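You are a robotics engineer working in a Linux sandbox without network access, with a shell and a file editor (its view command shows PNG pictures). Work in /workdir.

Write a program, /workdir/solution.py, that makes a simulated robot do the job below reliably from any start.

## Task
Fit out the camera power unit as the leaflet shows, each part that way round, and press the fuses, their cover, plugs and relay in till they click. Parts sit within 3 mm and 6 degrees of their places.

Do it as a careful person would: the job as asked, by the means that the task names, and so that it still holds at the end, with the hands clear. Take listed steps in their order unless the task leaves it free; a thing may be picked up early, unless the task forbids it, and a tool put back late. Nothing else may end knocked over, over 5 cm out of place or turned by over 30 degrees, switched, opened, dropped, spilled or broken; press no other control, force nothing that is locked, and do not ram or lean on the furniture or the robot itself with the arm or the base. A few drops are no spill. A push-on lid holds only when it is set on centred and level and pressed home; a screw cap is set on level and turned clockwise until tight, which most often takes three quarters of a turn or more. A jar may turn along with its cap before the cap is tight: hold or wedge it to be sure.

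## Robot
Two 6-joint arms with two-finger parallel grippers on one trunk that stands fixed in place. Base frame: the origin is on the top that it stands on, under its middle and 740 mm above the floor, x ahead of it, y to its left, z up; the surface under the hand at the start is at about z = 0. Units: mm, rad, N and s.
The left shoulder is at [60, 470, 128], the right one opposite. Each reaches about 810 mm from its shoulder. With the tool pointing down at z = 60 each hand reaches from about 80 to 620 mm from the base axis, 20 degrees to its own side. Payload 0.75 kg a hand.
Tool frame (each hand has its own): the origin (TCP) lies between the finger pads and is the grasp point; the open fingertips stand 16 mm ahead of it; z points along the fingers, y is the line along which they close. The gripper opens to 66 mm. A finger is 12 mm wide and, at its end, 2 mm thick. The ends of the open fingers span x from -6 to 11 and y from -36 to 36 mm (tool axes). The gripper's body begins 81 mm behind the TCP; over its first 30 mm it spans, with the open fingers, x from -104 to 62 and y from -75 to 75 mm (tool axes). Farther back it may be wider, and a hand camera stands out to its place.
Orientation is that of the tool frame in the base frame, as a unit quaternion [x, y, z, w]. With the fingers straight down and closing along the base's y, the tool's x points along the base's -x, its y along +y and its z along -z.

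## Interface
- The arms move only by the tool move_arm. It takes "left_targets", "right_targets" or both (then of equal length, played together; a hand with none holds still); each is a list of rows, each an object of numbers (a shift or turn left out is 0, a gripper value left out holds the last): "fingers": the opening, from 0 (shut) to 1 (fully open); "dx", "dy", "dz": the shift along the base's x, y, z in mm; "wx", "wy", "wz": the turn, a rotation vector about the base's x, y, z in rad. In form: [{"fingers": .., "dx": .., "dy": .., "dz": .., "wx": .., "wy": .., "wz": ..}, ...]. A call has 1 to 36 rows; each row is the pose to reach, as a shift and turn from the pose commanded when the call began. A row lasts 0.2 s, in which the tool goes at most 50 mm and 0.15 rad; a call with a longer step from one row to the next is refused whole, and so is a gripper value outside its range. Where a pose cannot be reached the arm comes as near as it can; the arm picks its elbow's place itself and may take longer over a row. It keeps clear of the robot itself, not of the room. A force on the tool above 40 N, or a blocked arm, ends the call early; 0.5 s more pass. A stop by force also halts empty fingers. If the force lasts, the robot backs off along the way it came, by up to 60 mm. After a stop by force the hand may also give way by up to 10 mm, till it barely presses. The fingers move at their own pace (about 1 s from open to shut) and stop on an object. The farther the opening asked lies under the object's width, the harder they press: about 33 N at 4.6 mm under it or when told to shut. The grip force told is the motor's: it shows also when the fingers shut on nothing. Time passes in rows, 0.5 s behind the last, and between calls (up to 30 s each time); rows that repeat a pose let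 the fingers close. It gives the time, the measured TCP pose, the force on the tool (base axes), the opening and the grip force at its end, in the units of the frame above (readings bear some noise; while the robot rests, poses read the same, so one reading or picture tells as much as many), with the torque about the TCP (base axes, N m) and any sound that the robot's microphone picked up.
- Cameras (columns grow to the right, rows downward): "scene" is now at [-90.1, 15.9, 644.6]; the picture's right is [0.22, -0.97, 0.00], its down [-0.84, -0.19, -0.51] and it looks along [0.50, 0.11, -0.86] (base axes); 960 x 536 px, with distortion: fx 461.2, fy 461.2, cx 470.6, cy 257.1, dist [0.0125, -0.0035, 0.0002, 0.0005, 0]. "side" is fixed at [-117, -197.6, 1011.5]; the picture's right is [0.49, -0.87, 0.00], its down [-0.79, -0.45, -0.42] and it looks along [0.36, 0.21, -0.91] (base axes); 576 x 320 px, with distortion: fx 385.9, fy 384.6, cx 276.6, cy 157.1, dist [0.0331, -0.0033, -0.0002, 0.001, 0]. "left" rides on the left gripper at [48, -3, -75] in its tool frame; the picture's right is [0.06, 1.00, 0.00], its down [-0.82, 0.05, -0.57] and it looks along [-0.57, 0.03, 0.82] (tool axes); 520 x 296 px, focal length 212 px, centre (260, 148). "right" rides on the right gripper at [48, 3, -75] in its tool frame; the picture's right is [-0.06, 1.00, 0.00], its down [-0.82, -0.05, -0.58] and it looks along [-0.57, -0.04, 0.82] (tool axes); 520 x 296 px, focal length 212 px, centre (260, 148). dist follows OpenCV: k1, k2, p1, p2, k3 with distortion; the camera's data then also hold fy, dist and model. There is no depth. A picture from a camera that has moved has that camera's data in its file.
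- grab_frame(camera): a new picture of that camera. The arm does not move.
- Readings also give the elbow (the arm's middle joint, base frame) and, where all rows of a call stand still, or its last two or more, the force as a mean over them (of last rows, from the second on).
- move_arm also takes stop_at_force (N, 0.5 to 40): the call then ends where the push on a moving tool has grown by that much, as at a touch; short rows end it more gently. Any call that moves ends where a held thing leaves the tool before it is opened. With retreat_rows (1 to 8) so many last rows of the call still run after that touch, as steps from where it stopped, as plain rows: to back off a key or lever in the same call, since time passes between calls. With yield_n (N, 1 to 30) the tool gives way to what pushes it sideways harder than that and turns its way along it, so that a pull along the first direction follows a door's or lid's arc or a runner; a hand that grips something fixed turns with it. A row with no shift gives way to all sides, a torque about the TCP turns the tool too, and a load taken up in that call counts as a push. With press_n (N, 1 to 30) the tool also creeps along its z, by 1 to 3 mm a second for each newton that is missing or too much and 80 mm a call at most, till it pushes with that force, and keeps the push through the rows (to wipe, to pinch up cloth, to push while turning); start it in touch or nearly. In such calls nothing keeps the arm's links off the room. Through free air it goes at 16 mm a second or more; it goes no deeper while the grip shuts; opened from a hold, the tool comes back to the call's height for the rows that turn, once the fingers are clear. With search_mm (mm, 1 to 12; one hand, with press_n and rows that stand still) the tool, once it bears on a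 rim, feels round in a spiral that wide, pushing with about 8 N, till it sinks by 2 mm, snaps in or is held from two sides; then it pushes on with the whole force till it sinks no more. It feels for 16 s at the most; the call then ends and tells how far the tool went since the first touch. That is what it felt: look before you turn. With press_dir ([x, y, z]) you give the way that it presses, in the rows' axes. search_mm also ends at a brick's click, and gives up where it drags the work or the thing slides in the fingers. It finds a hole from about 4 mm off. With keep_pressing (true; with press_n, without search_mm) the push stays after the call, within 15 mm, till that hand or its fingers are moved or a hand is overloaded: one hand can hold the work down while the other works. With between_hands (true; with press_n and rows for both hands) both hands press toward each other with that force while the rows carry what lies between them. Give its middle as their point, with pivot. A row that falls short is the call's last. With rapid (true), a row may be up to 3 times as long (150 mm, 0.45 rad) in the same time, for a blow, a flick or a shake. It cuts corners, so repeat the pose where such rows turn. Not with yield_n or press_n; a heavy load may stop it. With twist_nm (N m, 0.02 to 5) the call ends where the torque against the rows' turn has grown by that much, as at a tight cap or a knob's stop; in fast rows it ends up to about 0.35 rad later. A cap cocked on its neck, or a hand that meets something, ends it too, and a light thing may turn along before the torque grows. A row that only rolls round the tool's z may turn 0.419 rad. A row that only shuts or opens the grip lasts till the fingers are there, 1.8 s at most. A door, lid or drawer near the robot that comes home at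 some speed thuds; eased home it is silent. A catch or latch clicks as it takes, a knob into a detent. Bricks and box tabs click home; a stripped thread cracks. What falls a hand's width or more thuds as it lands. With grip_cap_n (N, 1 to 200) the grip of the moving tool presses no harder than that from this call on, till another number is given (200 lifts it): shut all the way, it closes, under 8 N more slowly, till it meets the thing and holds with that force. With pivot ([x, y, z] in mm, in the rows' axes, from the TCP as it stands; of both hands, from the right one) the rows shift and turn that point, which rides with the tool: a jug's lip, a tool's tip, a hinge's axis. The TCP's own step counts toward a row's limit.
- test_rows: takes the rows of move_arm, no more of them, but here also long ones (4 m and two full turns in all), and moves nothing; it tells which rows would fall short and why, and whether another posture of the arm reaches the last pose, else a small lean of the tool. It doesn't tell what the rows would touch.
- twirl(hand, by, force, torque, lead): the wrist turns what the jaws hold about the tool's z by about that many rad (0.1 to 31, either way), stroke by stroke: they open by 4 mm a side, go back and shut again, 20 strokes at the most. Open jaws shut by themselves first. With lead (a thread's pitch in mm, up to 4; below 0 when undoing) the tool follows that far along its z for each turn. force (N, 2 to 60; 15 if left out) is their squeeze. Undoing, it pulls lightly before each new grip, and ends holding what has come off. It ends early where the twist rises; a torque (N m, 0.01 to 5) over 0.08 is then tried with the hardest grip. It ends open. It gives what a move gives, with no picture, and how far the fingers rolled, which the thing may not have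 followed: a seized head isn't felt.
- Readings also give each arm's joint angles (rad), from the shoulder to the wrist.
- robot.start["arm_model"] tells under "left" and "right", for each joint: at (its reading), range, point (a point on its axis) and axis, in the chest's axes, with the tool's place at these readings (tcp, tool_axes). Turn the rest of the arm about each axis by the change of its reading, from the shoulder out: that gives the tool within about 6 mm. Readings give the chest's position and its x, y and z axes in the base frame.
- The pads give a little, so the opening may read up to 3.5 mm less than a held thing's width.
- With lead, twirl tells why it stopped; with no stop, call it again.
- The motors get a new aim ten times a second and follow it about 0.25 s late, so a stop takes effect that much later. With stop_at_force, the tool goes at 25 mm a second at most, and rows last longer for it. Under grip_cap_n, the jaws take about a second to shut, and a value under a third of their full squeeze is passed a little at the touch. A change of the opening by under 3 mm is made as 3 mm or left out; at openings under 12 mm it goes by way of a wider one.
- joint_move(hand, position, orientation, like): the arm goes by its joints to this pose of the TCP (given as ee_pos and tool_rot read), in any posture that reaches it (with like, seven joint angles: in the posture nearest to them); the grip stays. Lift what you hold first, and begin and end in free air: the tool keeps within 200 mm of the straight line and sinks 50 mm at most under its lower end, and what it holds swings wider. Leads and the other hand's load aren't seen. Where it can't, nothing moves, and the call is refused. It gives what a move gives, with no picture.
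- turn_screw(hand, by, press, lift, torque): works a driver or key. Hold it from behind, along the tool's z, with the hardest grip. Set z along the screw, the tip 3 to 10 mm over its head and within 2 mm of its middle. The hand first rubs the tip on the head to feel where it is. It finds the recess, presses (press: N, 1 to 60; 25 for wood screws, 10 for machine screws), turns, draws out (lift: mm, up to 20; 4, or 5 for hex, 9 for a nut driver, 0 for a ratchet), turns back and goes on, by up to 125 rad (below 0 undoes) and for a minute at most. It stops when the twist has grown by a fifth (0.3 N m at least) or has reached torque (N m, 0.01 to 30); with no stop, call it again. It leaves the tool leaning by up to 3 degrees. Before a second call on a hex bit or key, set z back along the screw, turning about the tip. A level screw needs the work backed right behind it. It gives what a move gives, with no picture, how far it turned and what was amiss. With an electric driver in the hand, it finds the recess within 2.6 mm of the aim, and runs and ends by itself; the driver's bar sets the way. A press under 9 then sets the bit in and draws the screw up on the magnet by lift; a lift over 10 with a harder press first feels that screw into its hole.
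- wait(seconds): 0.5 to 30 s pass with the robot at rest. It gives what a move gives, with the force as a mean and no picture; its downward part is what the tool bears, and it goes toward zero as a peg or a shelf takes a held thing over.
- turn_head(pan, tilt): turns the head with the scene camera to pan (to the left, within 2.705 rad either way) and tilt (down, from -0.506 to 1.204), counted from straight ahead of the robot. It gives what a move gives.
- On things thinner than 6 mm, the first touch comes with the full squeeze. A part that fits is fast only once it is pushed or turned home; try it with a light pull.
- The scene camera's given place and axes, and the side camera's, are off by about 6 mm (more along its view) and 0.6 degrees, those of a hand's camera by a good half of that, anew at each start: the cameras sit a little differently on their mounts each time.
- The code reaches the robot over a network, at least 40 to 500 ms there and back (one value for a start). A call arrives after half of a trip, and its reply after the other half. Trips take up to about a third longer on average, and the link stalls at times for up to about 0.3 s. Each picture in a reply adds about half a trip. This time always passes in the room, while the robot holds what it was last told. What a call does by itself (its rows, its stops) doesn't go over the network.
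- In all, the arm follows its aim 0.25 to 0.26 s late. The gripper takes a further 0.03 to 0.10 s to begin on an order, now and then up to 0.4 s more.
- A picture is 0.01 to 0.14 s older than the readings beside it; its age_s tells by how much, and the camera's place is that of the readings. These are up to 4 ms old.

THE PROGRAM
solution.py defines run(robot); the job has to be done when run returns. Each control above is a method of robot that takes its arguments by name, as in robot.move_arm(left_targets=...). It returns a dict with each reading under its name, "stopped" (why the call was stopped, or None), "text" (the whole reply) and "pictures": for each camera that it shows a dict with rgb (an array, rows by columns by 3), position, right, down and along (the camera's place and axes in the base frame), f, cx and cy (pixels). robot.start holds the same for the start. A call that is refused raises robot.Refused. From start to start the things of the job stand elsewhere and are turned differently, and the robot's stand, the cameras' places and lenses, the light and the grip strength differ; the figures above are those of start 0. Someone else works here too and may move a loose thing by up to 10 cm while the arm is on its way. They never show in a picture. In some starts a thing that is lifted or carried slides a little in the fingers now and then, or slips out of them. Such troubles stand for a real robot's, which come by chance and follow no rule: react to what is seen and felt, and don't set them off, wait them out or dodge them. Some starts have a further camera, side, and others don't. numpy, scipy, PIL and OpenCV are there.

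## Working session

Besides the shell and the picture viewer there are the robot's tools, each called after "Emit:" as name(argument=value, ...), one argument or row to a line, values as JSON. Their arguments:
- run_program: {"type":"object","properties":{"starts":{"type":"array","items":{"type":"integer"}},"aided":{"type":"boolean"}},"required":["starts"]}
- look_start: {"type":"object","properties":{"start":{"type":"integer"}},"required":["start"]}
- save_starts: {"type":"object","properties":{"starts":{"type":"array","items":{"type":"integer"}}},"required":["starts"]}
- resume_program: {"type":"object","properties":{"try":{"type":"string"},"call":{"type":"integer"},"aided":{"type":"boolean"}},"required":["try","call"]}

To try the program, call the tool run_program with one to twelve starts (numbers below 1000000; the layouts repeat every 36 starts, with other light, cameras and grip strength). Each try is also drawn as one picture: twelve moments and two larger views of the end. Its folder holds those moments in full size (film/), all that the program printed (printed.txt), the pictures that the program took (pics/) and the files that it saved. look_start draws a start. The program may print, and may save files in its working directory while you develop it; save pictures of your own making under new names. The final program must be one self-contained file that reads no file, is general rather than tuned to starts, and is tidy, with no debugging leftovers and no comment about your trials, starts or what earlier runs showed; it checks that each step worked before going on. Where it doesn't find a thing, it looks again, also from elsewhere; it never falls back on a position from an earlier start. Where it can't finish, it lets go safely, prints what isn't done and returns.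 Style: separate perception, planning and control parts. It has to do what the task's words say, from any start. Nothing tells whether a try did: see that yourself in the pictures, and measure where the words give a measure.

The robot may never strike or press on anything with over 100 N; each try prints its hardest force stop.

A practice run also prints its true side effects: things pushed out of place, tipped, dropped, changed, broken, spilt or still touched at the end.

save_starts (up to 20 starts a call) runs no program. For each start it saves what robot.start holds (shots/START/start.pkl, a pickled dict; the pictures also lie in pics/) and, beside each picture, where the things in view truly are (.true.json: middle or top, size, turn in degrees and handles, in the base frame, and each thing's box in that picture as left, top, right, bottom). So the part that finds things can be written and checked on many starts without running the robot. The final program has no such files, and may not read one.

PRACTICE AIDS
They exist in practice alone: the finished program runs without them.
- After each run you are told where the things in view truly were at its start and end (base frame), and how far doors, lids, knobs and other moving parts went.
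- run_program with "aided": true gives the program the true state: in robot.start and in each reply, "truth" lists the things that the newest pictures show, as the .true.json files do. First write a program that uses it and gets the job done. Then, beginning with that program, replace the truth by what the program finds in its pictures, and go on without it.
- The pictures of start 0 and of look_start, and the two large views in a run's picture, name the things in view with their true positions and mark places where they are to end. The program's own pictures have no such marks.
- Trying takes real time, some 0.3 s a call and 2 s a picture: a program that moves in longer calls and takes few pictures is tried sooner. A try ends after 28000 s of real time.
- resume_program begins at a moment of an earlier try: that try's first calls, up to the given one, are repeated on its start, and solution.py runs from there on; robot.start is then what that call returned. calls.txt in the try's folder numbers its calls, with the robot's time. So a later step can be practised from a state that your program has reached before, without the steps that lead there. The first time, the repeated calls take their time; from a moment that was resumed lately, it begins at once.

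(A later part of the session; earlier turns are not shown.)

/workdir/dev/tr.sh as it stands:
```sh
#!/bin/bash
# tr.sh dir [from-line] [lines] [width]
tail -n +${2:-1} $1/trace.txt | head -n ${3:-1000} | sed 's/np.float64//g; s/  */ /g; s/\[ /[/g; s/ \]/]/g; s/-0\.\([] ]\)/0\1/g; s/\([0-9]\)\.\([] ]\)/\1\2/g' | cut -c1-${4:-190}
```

```bash
cd /workdir; cat src/46_survey.py src/48_scene.py
```

```text
CELL = 2.0
GROUND = np.stack(np.meshgrid(np.arange(-70, 760, CELL), np.arange(-640, 800, CELL), 3.0, indexing="ij"), -1)[:, :, 0]
INSIDE = (np.indices((5, 5, 5)).reshape(3, -1).T + 0.7) / 5.4


def blurred(image, millimetres):
    image = np.asarray(image, "f4")
    if millimetres < 16:
        return cv2.GaussianBlur(image, (0, 0), millimetres / CELL)
    small = cv2.resize(image, None, fx=0.25, fy=0.25, interpolation=cv2.INTER_AREA)
    return cv2.resize(cv2.GaussianBlur(small, (0, 0), millimetres / CELL / 4), image.shape[1::-1])


def grown(mask, millimetres):
    """A mask widened, or with a negative width narrowed."""
    disc = cv2.getStructuringElement(cv2.MORPH_ELLIPSE, (2 * round(abs(millimetres) / CELL) + 1,) * 2)
    return (cv2.dilate if millimetres > 0 else cv2.erode)(mask.astype("u1"), disc) > 0


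def patches(mask, least_area):
    """The connected pieces of a mask, the largest first."""
    _, labels, stats, _ = cv2.connectedComponentsWithStats(mask.astype("u1"))
    areas = stats[1:, cv2.CC_STAT_AREA] * CELL ** 2
    return [labels == label + 1 for label in np.argsort(-areas) if areas[label] >= least_area]


def hull(mask):
    return cv2.fillConvexPoly(np.zeros(mask.shape, "u1"), cv2.convexHull(cv2.findNonZero(mask.astype("u1"))), 1) > 0


def tones(colours):
    """Colours as the logarithm of brightness and two chromas that don't change with the light."""
    bright = np.maximum(colours[..., :1], 0) + 3
    return np.concatenate([np.log(bright), colours[..., 1:] / bright], -1)


class Overview:
    """A picture spread out over the table, each cell with its tone relative to the bare table round it."""

    def __init__(self, picture):
        self.picture, self.pixels = picture, picture.project(GROUND)[0]
        self.seen = picture.shows(GROUND, 10)
        tone = tones(blurred(picture.sample(self.pixels), 1.2))
        smooth = blurred(tone, 2.0)
        near = self.seen & (abs(GROUND[..., 0] - 250) < 250) & (abs(GROUND[..., 1]) < 420)
        grey = near & (np.linalg.norm(smooth[..., 1:], axis=2) < 0.25)
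        table = np.median(smooth[grey], axis=0) if grey.any() else np.zeros(3)
        grain = blurred(abs(tone[..., 0] - blurred(tone[..., 0], 4.0)), 3.0)
        even = self.seen & (grain < 0.012 + 2.5 * np.median(grain[grey if grey.any() else ...]))
        for step in range(6):
            self.bare = (even if step else even & near) & np.all(abs(smooth - table) < (0.25, 0.06, 0.06), axis=2)
            self.bare = grown(grown(self.bare, -4), 4)
            weight = self.bare[..., None]
            table = np.dstack([(blurred(smooth[..., i] * self.bare, width) + 1e-3 * np.broadcast_to(table, tone.shape)[..., i])
                               / (blurred(weight, width) + 1e-3) for i, width in enumerate((30, 120, 120))])
        self.tone = tone - table

    def covered(self, things, margin=3):
        """The cells that these things stand on or hide."""
        return self.picture.sample(self.pixels, self.picture.mask_of(things, margin).astype("f4")) > 0.5

    def filled(self, shape, pose):
        """The share of a thing's place where something other than the bare table shows."""
        points = apply(pose, shape.low[0] + (shape.high[0] - shape.low[0]) * INSIDE)
        cells = (self.picture.point_at(self.picture.project(points)[0], GROUND[0, 0, 2]) - GROUND[0, 0])[:, 1::-1] / CELL
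        return self.picture.sample(cells, (self.seen & ~self.bare).astype("f4")).mean()

    def coloured(self, colour, spread=0.22):
        """How much each cell has of a colour, about 1 at the most; a grey goes by darkness alone."""
        wanted = tones(OPPONENT @ colour)
        strength, chroma = np.linalg.norm(wanted[1:]), np.linalg.norm(self.tone[..., 1:], axis=2)
        dark = np.clip(-self.tone[..., 0] / 0.7, 0, 1) * self.seen
        if strength < 0.1:
            return dark ** 2 * (chroma < 0.12)
        off = np.arccos(np.clip(self.tone[..., 1:] @ wanted[1:] / (strength * chroma + 1e-6), -1, 1))
        amount = np.exp(-0.5 * (off / spread) ** 2) * np.minimum(chroma / strength, strength / (chroma + 1e-6)) * self.seen
        return amount if strength > 0.4 else amount * np.minimum(2 * dark, 1)

    def seeds(self, kind, allowed, count):
        """The places that stand out most by the colour of a kind of part, long stripes aside."""
        size = kind.shape.high[kind.marker] - kind.shape.low[kind.marker]
        amount, length = blurred(self.coloured(kind.colour), 2.0), int((1.3 * size.max() + 25) / CELL)
        amount -= np.maximum(*(cv2.morphologyEx(amount, cv2.MORPH_OPEN, np.ones(line)) for line in ((1, length), (length, 1))))
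        score = blurred(amount * allowed, np.median(size) / 3.5)
        cells = np.argwhere((score > 0.025) & (score >= cv2.dilate(score, np.ones((int(0.6 * size.max() / CELL) * 2 + 1,) * 2))))
        cells = sorted(map(tuple, cells), key=lambda cell: -score[cell])[:count]
        return [self.picture.point_at(self.pixels[cell], size.min() / 2 if kind.small else kind.shape.centre[2]) for cell in cells]


def colour_match(picture, kind, pose):
    """How well the colour of what lies at this pose suits the kind, from 0 to 1."""
    low, high = kind.shape.low[kind.marker], kind.shape.high[kind.marker]
    pixels = picture.project(apply(pose, low + (high - low) * INSIDE))[0]
    drawn = picture.render(kind.shape, pose, pixels)[1]
    wanted = tones(OPPONENT @ kind.colour)[1:]
    own = np.linalg.norm(tones(drawn)[:, 1:] - wanted, axis=1) < 0.15
    if not own.any():
        return 0.3
    seen, strength = np.median(tones(picture.sample(pixels[own]))[:, 1:], axis=0), np.linalg.norm(wanted)
    along = seen @ unit(wanted)
    misses = (along - 0.7 * strength) / (0.25 * strength + 0.08), np.linalg.norm(seen - along * unit(wanted)) / (0.2 * along + 0.06)
    return float(np.exp(-0.5 * np.sum(np.square(misses))))


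def spot_part(overview, kind, seed, every_way):
    """The score and pose of a part of this kind that has its marker about at the seed."""
    marker = (kind.shape.low[kind.marker] + kind.shape.high[kind.marker]) / 2
    poses = [shift(*(seed - apply(pose, marker))[:2]) @ pose for pose in resting_poses(kind, 20 if kind.small else 8, every_way)]
    for reach in (7,) if kind.small else (45, 15):
        matches = match_looks(overview.picture, kind.shape, poses, reach)
        score, pose = max(((score * overview.filled(kind.shape, pose) ** 0.5, pose) for score, pose in matches),
                          key=lambda match: match[0])
        poses = [moved(pose, [0, 0, 0, 0, 0, yaw * DEG]) for yaw in range(-9, 10, 3)]
    return score * colour_match(overview.picture, kind, pose) ** 0.4, pose


def misses_at(missed, kind, place):
    """How often a closer look has missed this kind of part at this place; each miss is given as (kind, point)."""
    return sum(other is kind and np.linalg.norm((place - point)[:2]) < 18 for other, point in missed)


def find_parts(overview, parts, allowed, missed, least):
    """A pose for as many of the parts as show. The big ones go first, as they bear patches in the small ones' colours."""
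    found = {}
    for small in (False, True):
        options = []
        for kind in dict.fromkeys(part.kind for part in parts if part.kind.small == small):
            alike = [part for part in parts if part.kind is kind]
            for seed in overview.seeds(kind, allowed, 3 + len(alike)):
                score, pose = spot_part(overview, kind, seed, any(part.tumbled for part in alike))
                thing = Thing(kind.shape, pose)
                options.append((score - 0.25 * misses_at(missed, kind, thing.centre), kind, thing))
        for score, kind, thing in sorted(options, key=lambda option: -option[0]):
            part = next((part for part in parts if part.kind is kind and part not in found), None)
            apart = [other.shape.distances(apply(inverse(other.pose), [thing.centre]))[0] > 4 for other in found.values()]
            if part is not None and score > least and all(apart):
                found[part] = thing
                thing.score = score  #dev
        allowed = allowed & ~overview.covered(found.values(), 2)
    trace("  spotted", *["%s %d (%d %d)" % (p.kind.name[:4], 100 * t.score, *t.centre[:2]) for p, t in found.items()])  #dev
    return {part: thing.pose for part, thing in found.items()}


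LEVEL = belief([8, 8, 0.05], [1e-4, 1e-4, 0.1])


def find_flat(picture, shape, places, degrees, reach):
    """The pose of a thing that stands level near one of the places, or None."""
    options = [option for place in places for option in
               match_looks(picture, shape, [shift(*place[:2]) @ turn(2, yaw * DEG) for yaw in degrees], reach)]
    score, pose = max(options, key=lambda option: option[0], default=(0.0, None))
    return fit_edges([picture], shape, pose, LEVEL, (5, 4, 3, 2, 2)).pose if score > 0.45 else None


def find_chassis(overview):
    boards = patches(grown(overview.coloured(BOARD_GREEN, 0.3) > 0.3, 4), 6000)
    return find_flat(overview.picture, CHASSIS, [GROUND[board].mean(0) for board in boards[:2]], range(0, 360, 6), 75)


def camera_step(picture, seen, true):
    """How far a fixed camera is off its given place, from a picture that shows the chassis at `seen`."""
    prior = held_at(belief(6, 0.008), picture.pose[:3, 3] - true[:3, 3])
    return true @ inverse(fit_edges([picture], CHASSIS, seen, prior, (3, 2, 2, 2), anchor=true).pose)


def find_boards(overview):
    """The fuse stand, if it is in sight, and the other wooden boards with what they carry."""
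    wood = grown(grown(overview.coloured(WOOD, 0.16) > 0.5, -2), 2) & (GROUND[..., 0] < 520) & (GROUND[..., 1] < 400)
    boards = [hull(grown(grown(board, -10), 10)) for board in patches(grown(grown(wood, 16), -16), 6000)]
    stand = find_flat(overview.picture, STAND, [GROUND[board].mean(0) for board in boards], range(-12, 13, 4), 25)
    things = [] if stand is None else [Thing(STAND, stand, 2.0)]
    for board in boards:
        middle, size, degrees = cv2.minAreaRect(overview.picture.point_at(overview.pixels[board], 8.0)[:, :2].astype("f4"))
        if stand is None or np.linalg.norm(middle - stand[:2, 3]) > 70:
            shape = Shape(box(0, 0, *size, 0, 8, WOOD) + box(0, 0, size[0] - 22, size[1] - 22, 8, 32, WOOD))
            things.append(Thing(shape, shift(*middle) @ turn(2, degrees * DEG), 2.0))
    return things


def find_leaflet(picture):
    pose = shift(520, 130)
    for reach, width, span in ((220, 70, 0), (30, 130, 9), (10, 200, 3)):
        poses = [pose @ turn(2, yaw * DEG) @ LEAFLET_LEAN for yaw in np.unique(np.linspace(-span, span, 7))]
        score, leaning = max(match_looks(picture, LEAFLET, poses, reach, width), key=lambda match: match[0])
        pose = leaning @ inverse(LEAFLET_LEAN)
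    return [Thing(LEAFLET, leaning, 6.0)] if score > 0.4 else []


def find_wall(overview, doubt):
    """The wall on the left, where the grey top ends in a warm colour; unseen, it is taken to be right by the arm's foot."""
    rows = abs(GROUND[:, 0, 0] - 400) < 200
    warm = (np.median(overview.tone[rows, :, 2], axis=0) > 0.08) & (GROUND[0, :, 1] > 480)
    return Thing(Shape(box(300, 50, 1500, 100, 0, 900, WOOD)), shift(0, GROUND[0, warm.argmax(), 1] if warm.any() else 575), doubt)


def find_clutter(overview, known):
    """All else on the table, in strips: what reaches to the far rim stands tall and leans away, the rest lies low."""
    other = grown(grown(overview.seen & ~overview.bare & ~overview.covered(known, 5), -7), 7)
    vivid = overview.seen & (np.linalg.norm(overview.tone[..., 1:], axis=2) > 0.35) & ~overview.covered(known, 5) & ~grown(other, 6)
    things = [Thing(Shape(box(*GROUND[patch].mean(0)[:2], 22, 22, 0, 10, BLACK)), np.eye(4), 2.0) for patch in patches(vivid, 80)]
    for patch in patches(grown(grown(other, 14), -14), 900):
        boxes, tall = [], patch[-5].any()
        for column in range(0, patch.shape[1], 10):
            near, far = (pick(GROUND[patch[:, column:column + 10].any(1), 0, 0], default=None) for pick in (min, max))
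            if near is not None:
                y = GROUND[0, column, 1] + 4.5 * CELL
                boxes += box((near + far) / 2, y, far - near + CELL, 10 * CELL, 0, 90 if tall else 55, BLACK)
                boxes += box(near + 120, y, 120, 10 * CELL, 90, 270, BLACK) * bool(tall)
        things.append(Thing(Shape(boxes, 50), np.eye(4), 4.0))
    return things


def ground_under(point, things):
    """The point on the table or on one of the things straight under this one."""
    above = np.r_[point[:2], 300.0]
    falls = [thing.shape.cast(apply(inverse(thing.pose), above), -thing.pose[2:3, :3])[0][0] for thing in things]
    return above - [0, 0, min(falls + [above[2]])]


def find_arrivals(overview, tones_before, shape, things):
    """The middles of things of about this size that have come to lie on the table or on the known things."""
    picture, (least, middle, most) = overview.picture, np.sort(shape.size)
    after, before = (np.linalg.norm(blurred(tone, 2.0), axis=2) for tone in (overview.tone, tones_before))
    changed = (np.linalg.norm(blurred(overview.tone - tones_before, 2.0), axis=2) > 0.22) & (after > 0.1 + 0.2 * before) & overview.seen
    places = []
    for patch in patches(grown(grown(changed, 4 + most / 8), -4 - most / 8), 0.12 * middle * most):
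        pixels = overview.pixels[patch]
        if len(pixels) * CELL ** 2 < 4 * middle * most + 600:
            heights = picture.pose[2, 3] + picture.rays(pixels)[:, 2] * draw_all(picture, things, pixels)[0]
            height = max(np.median(heights) + (least + middle) / 4, np.percentile(heights, 80) + least / 4)
            places.append(picture.point_at((pixels.min(0) + pixels.max(0)) / 2, height))
    return places


class Scene:
    """What is known of the table."""

    def __init__(self):
        self.parts, self.chassis, self.fixtures = parts_in_order(), Thing(CHASSIS), fixtures()
        self.cover = next(part for part in self.parts if part.kind.name == "fuse cover")
        self.scenery, self.clutter, self.missed = [], [], []
        self.camera_step, self.anchored = np.eye(4), False
        self.picture = self.last_overview = None

    def things(self, skip=()):
        everything = self.fixtures + [self.chassis] + self.scenery + self.parts + self.clutter
        return [thing for thing in everything if thing.pose is not None and thing not in skip]

    def seated(self):
        return [part for part in self.parts if part.seated]

    def within_reach(self):
        """The seated parts, but for the fuses once their cover is on."""
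        return [part for part in self.seated() if not (self.cover.seated and part.kind.thin)]

    def stand(self):
        return [thing for thing in self.scenery if thing.shape is STAND]

    def backdrop(self, part):
        """The things that a part may lie on or against, and whose looks are known."""
        others = [other for other in self.parts if other is not part and other.pose is not None and (other.seated or not other.tumbled)]
        return [self.chassis] + self.stand() + others

    def place_chassis(self, pose):
        for part in self.seated():
            part.pose = pose @ inverse(self.chassis.pose) @ part.pose
        self.chassis.pose = pose

    def anchor(self, chassis):
        """Sets the head's camera right by the chassis' true pose, and reads its last picture again."""
        self.camera_step, self.anchored = camera_step(self.picture, self.chassis.pose, chassis), True
        self.chassis.pose = chassis
        self.update(self.picture)

    def overview(self, picture):
        """The picture spread over the table, without the robot's post and feet but with vivid things in front of them."""
        chroma = np.linalg.norm(picture.colours[..., 1:], axis=2)
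        vivid = cv2.dilate((chroma > 25 + 0.4 * picture.colours[..., 0]).astype("u1"), np.ones((5, 5))) > 0
        hidden = picture.hidden | (picture.mask_of(self.fixtures) & ~vivid)
        return Overview(Picture(picture.colours, picture.focal, picture.centre, picture.pose, hidden))

    def open_cells(self, overview, skip=()):
        """The cells where a loose part may show."""
        known = [thing for thing in self.things(skip) if thing not in self.fixtures + self.clutter + self.stand()]
        return ~overview.covered(known, 1) & (GROUND[..., 1] > -430) & (GROUND[..., 0] < 640)

    def update(self, picture):
        """Takes in a picture from the head."""
        picture.pose = self.camera_step @ picture.pose
        self.picture = picture
        self.last_overview = overview = self.overview(picture)
        keep("survey", picture)  #dev
        self._follow_chassis(overview)
        self.scenery = find_boards(overview) + find_leaflet(picture) + [find_wall(overview, 8.0 if self.anchored else 25.0)]
        loose = [part for part in self.parts if not part.seated]
        found = find_parts(overview, loose, self.open_cells(overview, loose), self.missed, 0.3)
        for part in loose:
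            part.pose, part.doubt = found.get(part), 2.0
        for part in loose:
            if part.last_seen is None:
                part.table_before = overview.tone
            elif part.tumbled:
                self._follow_fall(part)
        self.note_clutter()

    def _follow_fall(self, part):
        """Takes a part that got away to lie where something new shows near its last known place, or else right there."""
        def way_to(place):
            return np.linalg.norm((place - part.last_seen)[:2])

        places = find_arrivals(self.last_overview, part.table_before, part.shape, self.backdrop(part))
        places = [place for place in sorted(places, key=way_to) if way_to(place) < 170
                  and all(np.linalg.norm(place - other.centre) > 9 for other in self.seated())]
        if part.pose is None:
            places.append(ground_under(part.last_seen, self.backdrop(part)) + [0, 0, part.shape.size.min() / 2])
        place = next((place for place in places if not misses_at(self.missed, part.kind, place)), None)
        trace("  arrivals", *places, "last seen", part.last_seen)  #dev
        if place is not None:
            for other in self.parts:
                if not other.seated and other.pose is not None and np.linalg.norm((other.centre - place)[:2]) < 12:
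                    other.pose = part.pose if other.kind is part.kind else None
            part.pose = shift(*(place - part.shape.centre))

    def note_clutter(self):
        self.clutter = find_clutter(self.last_overview, self.things(self.clutter))

    def seek(self, part, picture):
        """Looks for a part in a picture from the hand."""
        overview = self.overview(picture)
        allowed = self.open_cells(overview, [self.chassis])
        part.pose = find_parts(overview, [part], allowed, self.missed, 0.5 if part.kind.small else 0.42).get(part)

    def _follow_chassis(self, overview):
        if self.chassis.pose is not None:
            fit = fit_edges([overview.picture.without(self.seated())], CHASSIS, self.chassis.pose, LEVEL, (3, 2, 2))
            trace("  chassis from the head", fit.share, fit.count, step_between(self.chassis.pose, fit.pose) * D)  #dev
            if fit.share > 0.6:
                return self.place_chassis(fit.pose)
        found = find_chassis(overview)
        if found is not None:
            self.place_chassis(found)

    def sight_chassis(self, picture):
        """Measures the chassis in a picture from the hand; False if it doesn't show where it was thought to be."""
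        picture = picture.without([part for part in self.parts if part.pose is not None])
        fit = fit_edges([picture], CHASSIS, self.chassis.pose, belief(4, 0.01), (6, 4, 3, 2, 2))
        if fit.share < 0.6:
            fit = fit_edges([picture], CHASSIS, slide_edges(picture, CHASSIS, self.chassis.pose, 30), belief(6, 0.03), (8, 6, 4, 3, 2, 2))
        trace("    chassis", fit.share, fit.count, step_between(self.chassis.pose, fit.pose) * D)  #dev
        if fit.share >= 0.6:
            self.place_chassis(fit.pose)
        return fit.share >= 0.6

    def sight_neighbours(self, pictures, part):
        """Measures the stand and the chassis anew where the part lies close to them."""
        others = [other for other in self.parts if other.pose is not None]
        for thing in self.stand() + [self.chassis]:
            if thing.shape.distances(apply(inverse(thing.pose), [part.centre]))[0] < part.shape.size.max() / 2 + 30:
                fit = fit_edges([picture.without(others) for picture in pictures], thing.shape, thing.pose, belief(3, 0.01),
                                (7, 5, 3, 2, 2))
                trace("    neighbour", fit.share, fit.count, step_between(thing.pose, fit.pose) * D)  #dev
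                if fit.share > 0.6 and thing is self.chassis:
                    self.place_chassis(fit.pose)
                elif fit.share > 0.6:
                    thing.pose, thing.doubt = fit.pose, 0.0
```

```bash
cd /workdir; cat src/60_control.py; cat dev/x2.py dev/p1.py
```

```text
# ======================================================================================
# Control
# ======================================================================================

class Trouble(Exception):
    """A step that did not work out."""


class NoWay(Trouble):
    """A move that was not begun, as no way was found for it."""


class Friction:
    """Each joint trails its command: it rests `sag` past it, less `play` in the way that it last moved."""

    DRIFT = np.array([0.0015, 0.006, 0.004, 0.003, 0.003, 0.002])
    NOISE = np.array([0.001, 0.0015, 0.0018, 0.003, 0.0025, 0.003])

    def __init__(self):
        self.state = np.c_[np.zeros(6), [0.003, 0.018, 0.008, 0.004, 0.005, 0.004]]
        self.doubt = np.array([np.diag([size, size / 2]) ** 2 for size in self.DRIFT])

    @property
    def play(self):
        return self.state[:, 1]

    def sag(self, q):
        usual = np.array([0, -0.005, 0.006, 0, 0.001, 0]) + [0, 0.0032, 0, 0.022, 0.005, 0] * Kinematics.weight_torques(q)
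        return usual + self.state[:, 0]

    def command(self, q, ways):
        return q - self.sag(q) + ways * self.play

    def forget(self, amount):
        self.doubt += np.array([np.diag([size, size / 5]) ** 2 for size in self.DRIFT * min(amount + 0.25, 1.5)])

    def learn(self, q, command, ways):
        misses = np.clip(command - self.command(q, ways), -0.03, 0.03)
        for joint in np.flatnonzero(ways):
            slope = np.array([1.0, -ways[joint]])
            gain = self.doubt[joint] @ slope / (slope @ self.doubt[joint] @ slope + self.NOISE[joint] ** 2)
            self.state[joint] -= gain * misses[joint]
            self.doubt[joint] -= np.outer(gain, slope @ self.doubt[joint])
        self.state[:, 1] = np.clip(self.play, 0.001, 0.03)


class Arm:
    """Moves one arm by its true pose, with the joints' friction made up for."""

    def __init__(self, robot, side):
        self.robot, self.side = robot, side
        self.kinematics, self.friction = Kinematics(side), Friction()
        self.sounds = []
        self.note(robot.start)
        self.kinematics.note_camera(self.read_pose, robot.start["pictures"][side]["position"])
        self.aim, self.sure = self.read_pose, False

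    def note(self, reply):
        trace_text(reply)  #dev
        self.reply = reply
        self.read_pose = make_pose(reply[f"{self.side}_ee_pos"], Rotation.from_quat(reply[f"{self.side}_tool_rot"]).as_matrix())
        self.q = self.kinematics.read_joints(self.read_pose)
        self.gap = reply[f"{self.side}_finger_gap"]
        self.force = np.array(reply[f"{self.side}_wrist_force"])
        self.listen(reply)

    def listen(self, reply):
        for line in reply.get("text", "").splitlines():
            if line.startswith("heard"):
                self.sounds += line.replace(",", " ").split()[1:]

    @property
    def pose(self):
        return self.kinematics.true_pose(self.q)

    def look(self, gap=None):
        """A picture from the hand, placed where the camera truly is, with the fingers hidden."""
        reply = self.robot.grab_frame(camera=self.side)
        self.listen(reply)
        picture = Picture.develop(reply["pictures"][self.side])
        self.q = self.kinematics.read_joints(picture.pose @ inverse(self.kinematics.read_mount))
        picture.pose = self.pose @ self.kinematics.mount
        picture.hidden = finger_mask(picture, self.kinematics.mount, gap or self.gap)
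        return picture

    def settle(self):
        """Gives the arm an absolute aim in free air, so that the aim is known again."""
        aim = self.kinematics.read_pose(self.friction.command(self.q, 0))
        try:
            self.note(self.robot.joint_move(hand=self.side, position=aim[:3, 3].tolist(),
                                            orientation=Rotation.from_matrix(aim[:3, :3]).as_quat().tolist()))
        except self.robot.Refused as refusal:
            trace("REFUSED", refusal)  #dev
            return
        self.aim, self.sure = aim, not self.reply["stopped"]

    def send(self, poses, gap=None, **options):
        """Plays aims as rows; False where the arm was stopped or fell short."""
        aims = [self.aim]
        for pose in poses:
            start, step = aims[-1], step_between(aims[-1], pose)
            parts = int(max(np.linalg.norm(step[:3]) / 48, np.linalg.norm(step[3:]) / 0.145)) + 1
            aims += [moved(start, step * (part + 1) / parts) for part in range(parts)]
        aims = aims[1:]
        while aims:
            rows = []
            while aims and len(rows) < 36 and np.linalg.norm((step := step_between(self.aim, aims[0]))[3:]) < 2.8:
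                last = aims.pop(0)
                rows.append(dict(zip(("dx", "dy", "dz", "wx", "wy", "wz"), step.round(5).tolist())))
                if gap is not None:
                    rows[-1]["fingers"] = float(np.clip(gap / FULL_GAP, 0, 1))
            self.note(self.robot.move_arm(**{f"{self.side}_targets": rows}, **options))
            self.aim = last
            if self.reply["stopped"] or "out of reach" in self.reply["text"]:
                self.aim, self.sure = self.read_pose, False
                return False
        return True

    def follow(self, path, gap=None, free=True):
        """Goes through the joint readings, a row each; a move through free air tells more about the friction."""
        anchor, ways, commands = self.q.copy(), np.zeros(6), []
        for q in path:
            moving = abs(q - anchor) > 0.001
            ways[moving], anchor[moving] = np.sign(q - anchor)[moving], q[moving]
            commands.append(self.friction.command(q, ways))
        self.friction.forget(abs(path[-1] - self.q).max())
        done = self.send([self.kinematics.read_pose(command) for command in commands + commands[-1:]], gap)
        if done and free and self.sure:
            self.friction.learn(self.q, commands[-1], ways)
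        return done

    def move(self, goal, speed=12.0, **options):
        """A short straight move; speed is per row."""
        path = straight_path(self.kinematics, self.pose, goal, speed)
        return path is not None and self.follow(path, **options)

    def push(self, pose, force):
        """Bears down with the fingertips, with about this force once the tool has come to the pose."""
        q = self.kinematics.true_joints(pose)
        torques = -force * self.kinematics.push_slopes(q, TIP)[2] / 1000
        aim = self.kinematics.read_pose(self.friction.command(q, np.clip(torques / 0.5, -1, 1)) + torques / STIFFNESS)
        return self.send([moved(self.aim, step_between(self.aim, aim) * share) for share in (0.5, 1, 1, 1)])

    def feel_in(self, force):
        """Feels round in a small spiral, with the held part on a rim, till the part sinks."""
        self.send([self.aim] * 2, press_n=force, search_mm=4, press_dir=[0, 0, -1])
        self.aim, self.sure = self.read_pose, False
        trace("  felt in", self.pose[:3, 3], self.force)  #dev
        self.settle()
        trace("  settled", self.pose[:3, 3], self.force)  #dev

    def set_gap(self, gap):
        return self.send([self.aim], gap)

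    def rise(self, height, speed=8.0):
        """Goes straight up, out of touch with anything."""
        goal = shift(z=height) @ self.pose
        for _ in range(3):
            self.move(goal, speed, free=False)
            if not self.sure:
                self.settle()
            if self.pose[2, 3] > goal[2, 3] - 5:
                break


@dataclass
class Hold:
    """A part in a hand. `grasp` is the tool's pose in the part's frame as it was taken, and `tool` as last seen."""
    arm: Arm
    part: Part
    grip: Grip
    origin: np.ndarray
    grasp: np.ndarray
    tool: np.ndarray
    loose: bool = False

    @property
    def pose(self):
        return self.arm.pose @ inverse(self.tool)

    def take_as_upside_down(self):
        over = half_turn(self.part.shape, 0)
        self.origin, self.grasp, self.tool = self.origin @ over, over @ self.grasp, over @ self.tool

    def firm(self):
        return abs(self.arm.gap + 1.5 - self.grip.width) < 3.5


class Cell:
    """Both arms, moved among what is known of the table. One works while the other waits at its side."""

    def __init__(self, robot, scene):
        self.robot, self.scene = robot, scene
        self.arms = {side: Arm(robot, side) for side in ("left", "right")}
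        self.planners = {side: Planner(arm.kinematics, scene) for side, arm in self.arms.items()}
        self.calibrated, self.parked, self.ways_back, self.sights = set(), set(), {}, []

    def travel(self, side, pose, gap=None, hold=None):
        self.park("right" if side == "left" else "left")
        self.parked.discard(side)
        self._go(self.arms[side], pose, gap, hold)

    def park(self, side):
        if side not in self.parked:
            self._go(self.arms[side], shift(300, 470 if side == "left" else -470, 250) @ DOWN, FULL_GAP)
            self.parked.add(side)

    def _go(self, arm, pose, gap, hold=None):
        balls, skip, speed = hand_balls(max(arm.gap, gap or 0)), [], 34.0
        if hold is not None:
            balls, skip, speed = np.vstack([balls, load_balls(hold.part.shape, hold.tool)]), [hold.part], 24.0
        if not arm.sure:
            arm.settle()
        planner, back = self.planners[arm.side], self.ways_back.get(arm.side, [])
        retreat = back if back and abs(back[0] - arm.q).max() < 0.1 and planner.clearance(back, balls, skip).min() > 0 else []
        for first in ([], retreat) if retreat else ([],):
            for margin in (12.0, 5.0) if arm.side in self.calibrated else (28.0, 14.0):
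                path = planner.route(first[-1] if first else arm.q, pose, balls, margin, speed, skip)
                if path is not None:
                    self.ways_back[arm.side] = path[::-1] + [first[-1] if first else arm.q]
                    if not arm.follow(first + path, gap):
                        planner.bumps += [arm.q] * ("blocked" in str(arm.reply["stopped"]))
                        raise Trouble("the arm was stopped on its way")
                    return
        raise NoWay("the arm has no free way")

    def survey(self, pan=0.1):
        """Takes a picture of the whole table from the head, with both arms out of the way."""
        for side in self.arms:
            self.park(side)
        self.robot.turn_head(pan=pan, tilt=0.98)
        self.scene.update(Picture.develop(self.robot.grab_frame(camera="scene")["pictures"]["scene"]))

    def view(self, side, point, distance, partners=(), skip=()):
        """A picture of a point from the hand, if possible from another side than its partners and any earlier ones."""
        planner, arm = self.planners[side], self.arms[side]
        partners = [unit(picture.pose[:3, 3] - point) for picture in partners]
        earlier = [toward for other, toward in self.sights if np.linalg.norm(other - point) < 15]
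        options = [(view_cost(view, arm.q, partners, earlier) + cost, view)
                   for farther, tilts, margin, cost in ((0, (-10, 0, 15), 14, 0), (35, (-10, 0, 15), 14, 0), (70, (-25, 0, 25, 45), 8, 2.5))
                   for view in planner.views(point, distance + farther, tilts, margin, skip)]
        for _, view in sorted(options, key=lambda option: option[0])[:6]:
            with suppress(NoWay):
                self.travel(side, view.pose, FULL_GAP)
                self.sights.append((point, view.toward))
                return arm.look()
        raise Trouble("the hand's camera can't get a view")

    def calibrate(self, side):
        """Learns where a hand truly is, from pictures of the chassis; the left hand's findings set the frame."""
        if side in self.calibrated:
            return
        arm, chassis = self.arms[side], self.scene.chassis.pose
        views = [view for target in apply(chassis, [[-40, 60, 15], [-40, -60, 15], [30, 0, 15]]) for distance in (165, 230)
                 for view in self.planners[side].views(target, distance, (-25, 0, 25, 45), 24) if view.blocked > -4]
        shots = []
        for view in spread_views(views, arm.q, 10):
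            with suppress(NoWay):
                self.travel(side, view.pose, FULL_GAP)
                picture = arm.look()
                shots.append((arm.q, picture))
        found = shots and calibrate(arm.kinematics, shots, arm.gap, chassis, self.scene.seated())
        if not shots or found is None or np.linalg.norm((found - chassis)[:3, 3]) > 40:
            arm.kinematics.errors = Kinematics.USUAL_ERRORS
            for q, picture in shots: keep("cal " + side, picture, [("chassis", found)], q=q)  #dev
            raise Trouble("the hand's camera does not find the chassis")
        trace("calibrated", side, step_between(chassis, found))  #dev
        if side == "left":
            self.scene.anchor(found)
        else:
            arm.kinematics.move_foot(chassis @ inverse(found))
        self.calibrated.add(side)
from p1 import *
j=job_at('runs/032_start31/keep/state_61.pkl'); part=j.scene.parts[1]
part.pose=load('runs/032_start31/keep/011_look_battery.pkl')['items'][0][1]
pl=j.cell.planners['left']; k=pl.kinematics
print('errors',k.errors[:6])
for g in grips_on(part.kind,upward(part.pose)):
    T=part.pose@g.pose; q=k.true_joints(T)
    if q is None: continue
    out=[]
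    if strain(q)<np.inf:
        for gap in (g.width+5,):
            balls=hand_balls(gap); frames=k.frames(q); shoulder,elbow=frames[1][:3,3],frames[2][:3,3]
            hand=apply(k.true_pose(q),balls[:,:3]); read=apply(frames[-1],balls[:,:3])
            ua=(np.linalg.norm(hand[:,None]-np.linspace(elbow,shoulder,8)[2:],axis=2).min(1)-48-balls[:,3]).min()
            foot=(np.maximum(np.linalg.norm((read-shoulder)[:,:2],axis=1)-112,read[:,2]-84)-balls[:,3]).min()
            out=[round(ua,1),round(foot,1),round(clearances(j.scene.things([part]),hand,balls[:,3]).min(),1),round(pl.clearance([q],balls,[part])[0],1)]
    print(round(g.depth,1),round(g.cost,1),g.up,T[:3,2].round(2),q.round(2),round(strain(q),1),out)
from lib import *
exec(open('/workdir/dev/devtools.py').read().split('def _pack')[1].join(['def _pack','']).split('def resumed')[0])
class FakeRobot:
    Refused=RuntimeError
    def __init__(s,n=0): s.start=pickle.load(open('/workdir/shots/%d/start.pkl'%n,'rb'))
def job_at(path):
    j=Job(FakeRobot()); restore(j,path); return j
if __name__=='__main__':
    print(sorted(glob.glob('runs/023_start5/keep/state*')))
    j=job_at('runs/023_start5/keep/state_123.pkl' if len(sys.argv)<2 else sys.argv[1]); part=j.scene.parts[2]
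    d=load(sorted(glob.glob('runs/023_start5/keep/*look_purple*'))[3]); part.pose=d['items'][0][1]
    st=j.scene.stand()[0]; print('stand',st.pose[:3,3],heading(st.pose[:3,0])*57,st.doubt,'part in stand',(inverse(st.pose)@part.pose).round(2))
    for t in j.scene.things([part]): 
        dd=t.shape.distances(apply(inverse(t.pose),[part.centre]))[0]
        if dd<40: print('near',t.shape.size,t.centre,t.doubt,dd)
    for side in ('left','right'):
        pl=j.cell.planners[side]
        for g in grips_on(part.kind,part.pose):
            if pl.posture(part.pose@g.pose) is not None: 
                r=opening_for(pl,part,part.pose,g)
                if r[1]>-4.5: print(side,g.width,round(g.depth,1),round(g.cost,2),g.fitting,np.round(r,1))
    cv2.imwrite('view/a.png',zoomed(d['p'],part.centre,110,[(STAND,st.pose),(part.shape,part.pose)],300))
```

```bash
cd /workdir; dev/tr.sh runs/033_start67 1 4000 190 | grep -v 'spotted\|chassis from the head' | sed -n 20,100p; ls runs/033_start33/keep | head -50; ls runs/033_start67/keep | tail -50
```

```text
 197 52 8 held 51.9 [0.2 0 -0.2 -0.1 0.1 -0.1] ev 0.7
 197 52 9 chassis 0.63 90 [0 0.2 -0.1 0 0 0.1]
 197 52 9 off seat [0.5 -0.1 0.2 -0.2 -0.3 0] [-4 2.2 6.9] TRUE [0.9 -0.1 0.2] y-90 t0
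 209 57 9 chassis 0.7 67 [0.1 -0.8 0 -0.2 -0.1 -0.1]
 211 57 9 inspect supply [0.1 0.4 -0.2 -0.4 1.4 -0.1] ev [81 81 81 81] TRUE [0.9 -0.1 0.2] y-90 t0
 211 57 10 CHECKPOINT 57 fit battery
 243 64 11 located battery score 1.32 lead 0.39 tint 0.68 0.6 100 [161.7 355 26.9] [0 0 1] was [161.7 356.1 26.1]
 243 64 13 neighbour 0.88 427 [0.2 -0.4 0.1 -0.1 0 0.1]
 244 64 13 pick battery left cost 6.93 gap 48.15 depth 14.3 width 43.15 [-0.2 -0.2 -1] 
 254 67 13 above 0.66 [0 -0.5 -0.6 -1 0.3 0.3] ev 0.64
 254 68 14 TEXT left hand out of reach, approached as far as the arm can: row 4 (row 4: the arm would meet the robot's body; short by 3.0 mm and 0.0 rad)
 254 68 14 TROUBLE the hand met something on its way down
 270 72 15 CHECKPOINT 72 fit battery
 290 78 16 located battery score 1.32 lead 0.45 tint 0.72 0.65 90 [161.6 355.2 26.8] [0 0 1] was [161.7 356.1 26.1]
 290 78 18 neighbour 0.87 199 [0.3 -0.2 0.2 0.1 -0.3 0.1]
 291 78 18 pick battery left cost 7.64 gap 48.15 depth 14.3 width 43.15 [-0.2 -0.2 -1] 
 294 80 18 above 0.64 [0.3 -0.1 -0.9 -0.8 0.5 -0.3] ev 0.74
 296 82 19 TEXT left hand out of reach, approached as far as the arm can: row 2 (row 2: the arm would meet the robot's body; short by 8.0 mm and 0.0 rad)
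 296 82 19 TROUBLE the hand met something on its way down
 311 86 20 CHECKPOINT 86 fit battery
 348 93 21 located battery score 1.31 lead 0.46 tint 0.39 0.6 97 [161.9 355.2 27] [0 0 1] was [161.7 356.1 26.1]
 349 93 23 neighbour 0.86 101 [0 -0.2 0.3 -0.2 0.3 0.1]
 349 93 23 pick battery left cost 7.12 gap 48.15 depth 14.3 width 43.15 [-0.4 -0.3 -0.9] 
 357 95 23 above 0.7 [-0.2 -0.4 -0.7 -0.4 -0.1 0.1] ev 0.64
 359 97 24 TEXT left hand out of reach, approached as far as the arm can: row 2 (row 2: the arm would meet the robot's body; short by 6.0 mm and 0.0 rad)
 359 97 24 TROUBLE the hand met something on its way down
 372 101 25 CHECKPOINT 101 fit battery
 402 107 26 located battery score 1.36 lead 0.45 tint 0.71 0.67 101 [162.3 355.3 27.3] [0 0 1] was [161.7 356.1 26.1]
 402 107 28 pick battery left cost 7.9 gap 48.15 depth 14.3 width 43.15 [0.3 0.4 -0.9] 
 409 108 28 TEXT left hand out of reach, approached as far as the arm can: row 29 (row 29: the arm would meet the robot's body; short by 3.0 mm and 0.07 rad)
 409 108 28 TROUBLE the arm was stopped on its way
 421 112 29 CHECKPOINT 112 fit battery
 448 119 30 located battery score 1.34 lead 0.46 tint 0.71 0.7 105 [161.4 355.4 26.2] [0 0 1] was [161.7 356.1 26.1]
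 448 119 32 pick battery left cost 9.98 gap 48.15 depth 14.3 width 43.15 [0.3 0.4 -0.9] 
 459 122 32 above 0.64 [0.7 0.3 -0.4 0.5 -0.5 0] ev 0.65
 461 124 33 TEXT left hand out of reach, approached as far as the arm can: row 2 (row 2: the arm would meet the robot's body; short by 6.0 mm and 0.0 rad)
 461 124 33 TROUBLE the hand met something on its way down
 478 128 34 CHECKPOINT 128 fit battery
 505 134 35 located battery score 1.31 lead 0.37 tint 0.71 0.66 111 [161.6 354.9 26.9] [0 0 1] was [161.7 356.1 26.1]
 505 134 37 neighbour 0.89 433 [0.6 -0.3 -0.7 0.1 0.1 0.1]
 505 134 37 pick battery left cost 9.89 gap 48.15 depth 14.3 width 43.15 [-0.2 -0.2 -1] 
 517 137 37 above 0.71 [0.2 -0.1 -0.4 -0.6 0 0.2] ev 0.64
 520 139 38 TEXT left hand out of reach, approached as far as the arm can: row 2 (row 2: the arm would meet the robot's body; short by 5.0 mm and 0.0 rad)
 520 139 38 TROUBLE the hand met something on its way down
 533 143 39 CHECKPOINT 143 fit battery
 558 150 40 located battery score 1.39 lead 0.44 tint 0.59 0.76 86 [161.8 355.1 26.7] [0 0 1] was [161.7 356.1 26.1]
 558 150 42 neighbour 0.87 169 [0.2 -0.3 0.4 0.1 -0.6 0.1]
 558 150 42 pick battery left cost 10.72 gap 48.15 depth 14.3 width 43.15 [0.4 0.4 -0.9] 
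 573 153 42 above 0.68 [0 0 -1.3 0.4 -0.8 0] ev 0.5
 574 154 43 TEXT left hand out of reach, approached as far as the arm can: row 5 (row 5: the arm would meet the robot's body; short by 3.0 mm and 0.0 rad)
 574 154 43 TROUBLE the hand met something on its way down
 588 158 44 CHECKPOINT 158 fit battery
 615 164 45 located battery score 1.41 lead 0.46 tint 0.64 0.77 103 [162.1 355.3 26.6] [0 0 1] was [161.7 356.1 26.1]
 615 164 47 pick battery left cost 11.21 gap 48.15 depth 14.3 width 43.15 [-0.4 -0.3 -0.9] 
 628 167 47 above 0.76 [0.5 0.6 -1.3 0.4 -0.3 0.3] ev 0.78
 630 169 48 TEXT left hand out of reach, approached as far as the arm can: row 2 (row 2: the arm would meet the robot's body; short by 5.0 mm and 0.0 rad)
 630 169 48 TROUBLE the hand met something on its way down
 638 173 48 VERDICT BAD 11: battery [-158 263 -6] y-46 t0; purple fuse [-138 -225 -19] y37 t90; pink fuse [-178 -131 -19] y79 t90
001_survey.pkl
002_survey.pkl
003_look_supply.pkl
004_look_supply.pkl
005_above_supply.pkl
006_survey.pkl
007_survey.pkl
008_look_supply.pkl
009_look_supply.pkl
010_survey.pkl
011_survey.pkl
012_look_supply.pkl
013_look_supply.pkl
014_survey.pkl
015_survey.pkl
016_look_supply.pkl
017_look_supply.pkl
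018_survey.pkl
019_survey.pkl
020_look_supply.pkl
021_look_supply.pkl
022_survey.pkl
023_survey.pkl
024_look_supply.pkl
025_look_supply.pkl
026_survey.pkl
027_survey.pkl
028_look_supply.pkl
029_look_supply.pkl
030_survey.pkl
031_survey.pkl
032_look_supply.pkl
033_look_supply.pkl
034_look_supply.pkl
end.pkl
state_0.pkl
state_37.pkl
state_46.pkl
state_55.pkl
state_64.pkl
state_73.pkl
state_82.pkl
state_91.pkl
010_inspect_supply.pkl
011_survey.pkl
012_look_battery.pkl
013_look_battery.pkl
014_above_battery.pkl
015_survey.pkl
016_survey.pkl
017_look_battery.pkl
018_look_battery.pkl
019_above_battery.pkl
020_survey.pkl
021_survey.pkl
022_look_battery.pkl
023_look_battery.pkl
024_above_battery.pkl
025_survey.pkl
026_survey.pkl
027_look_battery.pkl
028_look_battery.pkl
029_survey.pkl
030_survey.pkl
031_look_battery.pkl
032_look_battery.pkl
033_above_battery.pkl
034_survey.pkl
035_survey.pkl
036_look_battery.pkl
037_look_battery.pkl
038_above_battery.pkl
039_survey.pkl
040_survey.pkl
041_look_battery.pkl
042_look_battery.pkl
043_above_battery.pkl
044_survey.pkl
045_survey.pkl
046_look_battery.pkl
047_look_battery.pkl
048_above_battery.pkl
end.pkl
state_0.pkl
state_101.pkl
state_112.pkl
state_128.pkl
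state_143.pkl
state_158.pkl
state_41.pkl
state_57.pkl
state_72.pkl
state_86.pkl
```

```bash
cd /workdir; for s in 30 62 59 57 39 49 61 71 56 40; do echo == $s; dev/tr.sh runs/033_start$s 1 4000 130 | grep 'TROUBLE\|DROP\|FAILED\|SLID\|LOOSE\|VERDICT\|stopped in\| lost\|fallen\|arrivals'; done
```

```text
== 30
 183 52 8 TEXT the left tool went since the first touch: [-0.7, 1.7, -8.1] | stopped in row 2 (left hand): it sank and bears again
 273 101 20 held 42.9 LOOSE [-0.3 0.2 1.3 0.3 -0.5 0.8] ev 0.11
 276 103 21 held 42.9 LOOSE [-0.2 -0.1 0.2 0 -0.4 0] ev 0.14
 276 103 22 TROUBLE it has moved in the fingers
 286 108 22 held 42.9 LOOSE [0 0 0.1 0 0 -0.1] ev 0.13
 316 115 24 arrivals [124.8 101.5 23.8] last seen [120 100 26.1]
 340 117 25 arrivals [124.7 101.2 23.8] last seen [120 100 26.1]
 381 124 25 fallen battery score 1.1 tint 0.53 [125.8 98.3 25.4] [0 0 1] was [124.7 101.2 23.8]
 517 186 39 held 17.8 LOOSE [0.8 0 0.4 0 -0.4 -0.1] ev 0.25
 601 230 49 held 18.1 LOOSE [1.2 -0.1 0.8 0.1 0.5 -0.1] ev 0.2
 603 232 50 held 18.1 LOOSE [1.4 0.3 0.4 0.1 -0.3 0] ev 0.51
 603 232 51 TROUBLE it has moved in the fingers
 612 236 51 held 18.1 LOOSE [0.6 0.3 -0.1 0 -2.9 0] ev 0.52
 628 247 53 arrivals [142.9 19.9 6] last seen [140 20 9.6]
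 633 249 54 arrivals [142.9 19.9 6] last seen [140 20 9.6]
 648 255 54 fallen purple fuse score 0.73 tint 0.83 [141 19.9 9.2] [0 0 1] was [142.9 19.9 6]
1215 679 157 fallen plug score -0.23 tint 0.37 [141.1 22.4 7.4] [-1 0 0] was [140 20 6]
1215 679 160 TROUBLE it is not where it seemed to be
1444 845 198 TEXT the left tool went since the first touch: [0.4, -0.2, -5.3] | stopped in row 2 (left hand): it sank and bears ag
1533 917 215 TEXT the left tool went since the first touch: [-1.7, 1.1, -7.0] | stopped in row 2 (left hand): it sank and bears ag
1627 986 230 TEXT the left tool went since the first touch: [0.4, -0.6, -4.0] | stopped in row 2 (left hand): it sank and bears ag
1676 1035 240 TROUBLE it did not sit right
1714 1075 250 VERDICT GOOD
== 62
 644 234 50 fallen orange fuse score -0.03 tint 0.36 [170.3 90 13.7] [0 0.4 0.9] was [160.6 79 2.5]
 644 234 53 TROUBLE it is not where it seemed to be
 945 429 97 TEXT the left tool went since the first touch: [0.5, -0.2, -3.1] | stopped in row 2 (left hand): it sank and bears aga
1155 567 129 TEXT the left tool went since the first touch: [0.1, -0.4, -5.1] | stopped in row 2 (left hand): it sank and bears ag
1283 640 146 TEXT the left tool went since the first touch: [-0.9, 0.9, -5.5] | stopped in row 2 (left hand): it sank and bears ag
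1408 724 162 TEXT the left tool went since the first touch: [-1.0, 1.2, -6.1] | stopped in row 2 (left hand): it sank and bears ag
1544 838 187 TROUBLE it did not sit right
1563 858 195 VERDICT GOOD
== 59
 859 441 101 TEXT the left tool went since the first touch: [-1.4, 2.1, -13.1] | stopped in row 2 (left hand): it sank and bears a
 972 513 118 TEXT the left tool went since the first touch: [-0.9, 1.5, -6.4] | stopped in row 2 (left hand): it sank and bears ag
1204 680 157 TROUBLE it is no longer there
1254 709 165 TEXT the left tool went since the first touch: [-0.4, 0.8, -6.2] | stopped in row 2 (left hand): it sank and bears ag
1348 775 180 TEXT the left tool went since the first touch: [-0.1, 0.0, -5.5] | heard: snap | stopped in row 2 (left hand): it san
1388 812 191 VERDICT GOOD
== 57
 982 528 119 TEXT the left tool went since the first touch: [-0.6, 0.7, -6.5] | heard: snap | stopped in row 2 (left hand): it san
1105 617 139 TEXT the left tool went since the first touch: [-0.4, -0.2, -5.5] | stopped in row 2 (left hand): it sank and bears a
1207 687 156 TEXT the left tool went since the first touch: [0.0, 0.0, -6.5] | heard: snap | stopped in row 2 (left hand): it sank
1254 734 168 VERDICT GOOD
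== 39
1039 594 139 TEXT the left tool went since the first touch: [0.0, 0.8, -5.9] | stopped in row 2 (left hand): it sank and bears aga
1137 668 156 TEXT the left tool went since the first touch: [-0.9, 0.3, -5.5] | stopped in row 2 (left hand): it sank and bears ag
1240 738 171 TEXT the left tool went since the first touch: [0.9, 0.4, -5.3] | stopped in row 2 (left hand): it sank and bears aga
1347 805 186 TEXT the left tool went since the first touch: [-9.1, 1.1, -8.4] | stopped in row 2 (left hand): it sank and bears ag
1408 841 194 held 26.7 LOOSE [0.7 0 0.5 0.2 2.1 -0.3] ev 0.25
1408 841 195 TROUBLE it has moved in the fingers
1414 845 195 held 26.7 SLID [4.6 0.1 1.8 0.1 -0.6 -0.2] ev 0.25
1425 856 197 arrivals [161.2 18.2 14] last seen [140 20 14.1]
1428 858 198 arrivals [161.2 18.4 14] last seen [140 20 14.1]
1439 865 198 fallen relay score 1.58 tint 0.89 [161.3 17.8 13.8] [0 1 0] was [161.2 18.4 14]
1469 884 205 TEXT the left tool went since the first touch: [-0.5, 1.1, -6.0] | heard: snap | stopped in row 2 (left hand): it san
1500 920 216 VERDICT GOOD
== 49
 695 286 61 TEXT stopped in row 34 (left hand): the held thing left the tool
 695 286 61 TROUBLE the arm was stopped on its way
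 696 288 61 lost [219 131.7 53.3] False
 706 294 62 arrivals [173.6 102.6 6] last seen [219 131.7 53.3]
 711 296 63 arrivals [173.6 102.6 6] last seen [219 131.7 53.3]
 727 303 63 fallen orange fuse score 1.25 tint 0.66 [172 104.9 2.9] [-1 0 0] was [173.6 102.6 6]
 762 324 69 fallen orange fuse score 1.27 tint 0.8 [141.4 98.5 2.9] [1 0 0] was [140 100 2.6]
1052 535 124 TEXT the left tool went since the first touch: [-0.5, 0.7, -6.6] | heard: snap | stopped in row 2 (left hand): it san
1206 657 152 held 14.5 SLID [2.5 -0.1 3 0.1 2.2 0] ev 0.69
1206 657 153 TROUBLE it has moved in the fingers
1215 662 153 held 14.5 LOOSE [-0.1 0 0.2 0 0 0] ev 0.67
1226 671 155 arrivals [140.4 0 6.9] last seen [140 0 6]
1230 673 156 arrivals [140.4 0 6.9] last seen [140 0 6]
1251 681 156 fallen plug score 1.69 tint 0.91 [140.3 0.1 6.5] [1 0 0] was [140.4 0 6.9]
1379 770 178 TEXT the left tool went since the first touch: [-0.6, 0.7, -5.6] | stopped in row 2 (left hand): it sank and bears ag
1452 816 188 TEXT the left tool went since the first touch: [-0.7, 0.6, -6.5] | heard: snap | stopped in row 2 (left hand): it san
1492 863 200 VERDICT GOOD
== 61
 873 436 92 fallen plug score -0.81 tint 0.05 [149.1 17.2 -4.3] [-0.1 -0.5 0.8] was [140 0 6]
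 873 436 95 TROUBLE it is not where it seemed to be
1120 604 133 TEXT the left tool went since the first touch: [-0.2, 0.2, -5.2] | stopped in row 2 (left hand): it sank and bears ag
1318 732 160 TEXT the left tool went since the first touch: [-0.7, 0.4, -6.2] | heard: snap | stopped in row 2 (left hand): it san
1361 769 171 VERDICT GOOD
== 71
 173 43 6 held 51.5 SLID [-2.3 0 5.5 0.1 -1.8 -0.2] ev 0.56
 485 192 38 TROUBLE it did not sit right
1005 538 121 TEXT the left tool went since the first touch: [-1.2, 0.9, -6.8] | heard: snap | stopped in row 2 (left hand): it san
1270 760 173 VERDICT GOOD
== 56
 189 52 8 held 51.8 SLID [2.4 0.2 -3.2 -0.9 -0.1 -0.4] ev 0.25
 904 477 109 TEXT the left tool went since the first touch: [-0.4, -1.0, -5.5] | stopped in row 2 (left hand): it sank and bears a
1194 685 156 TEXT the left tool went since the first touch: [4.2, 0.8, -7.0] | stopped in row 2 (left hand): it sank and bears aga
1216 699 159 TEXT the left tool went since the first touch: [4.1, 0.6, -7.1] | stopped in row 2 (left hand): it sank and bears aga
1247 713 162 TEXT the left tool went since the first touch: [7.5, 0.0, -5.7] | stopped in row 2 (left hand): it sank and bears aga
1267 731 166 TROUBLE it does not find its way into its seat
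1338 771 175 TEXT the left tool went since the first touch: [-0.6, 2.5, -7.6] | heard: snap | stopped in row 2 (left hand): it san
1402 814 185 TEXT the left tool went since the first touch: [-0.3, 0.3, -5.6] | heard: snap | stopped in row 2 (left hand): it san
1441 861 197 VERDICT GOOD
== 40
1270 720 159 TEXT the left tool went since the first touch: [-0.3, 0.3, -6.4] | heard: snap | stopped in row 2 (left hand): it san
1309 757 170 VERDICT GOOD
```

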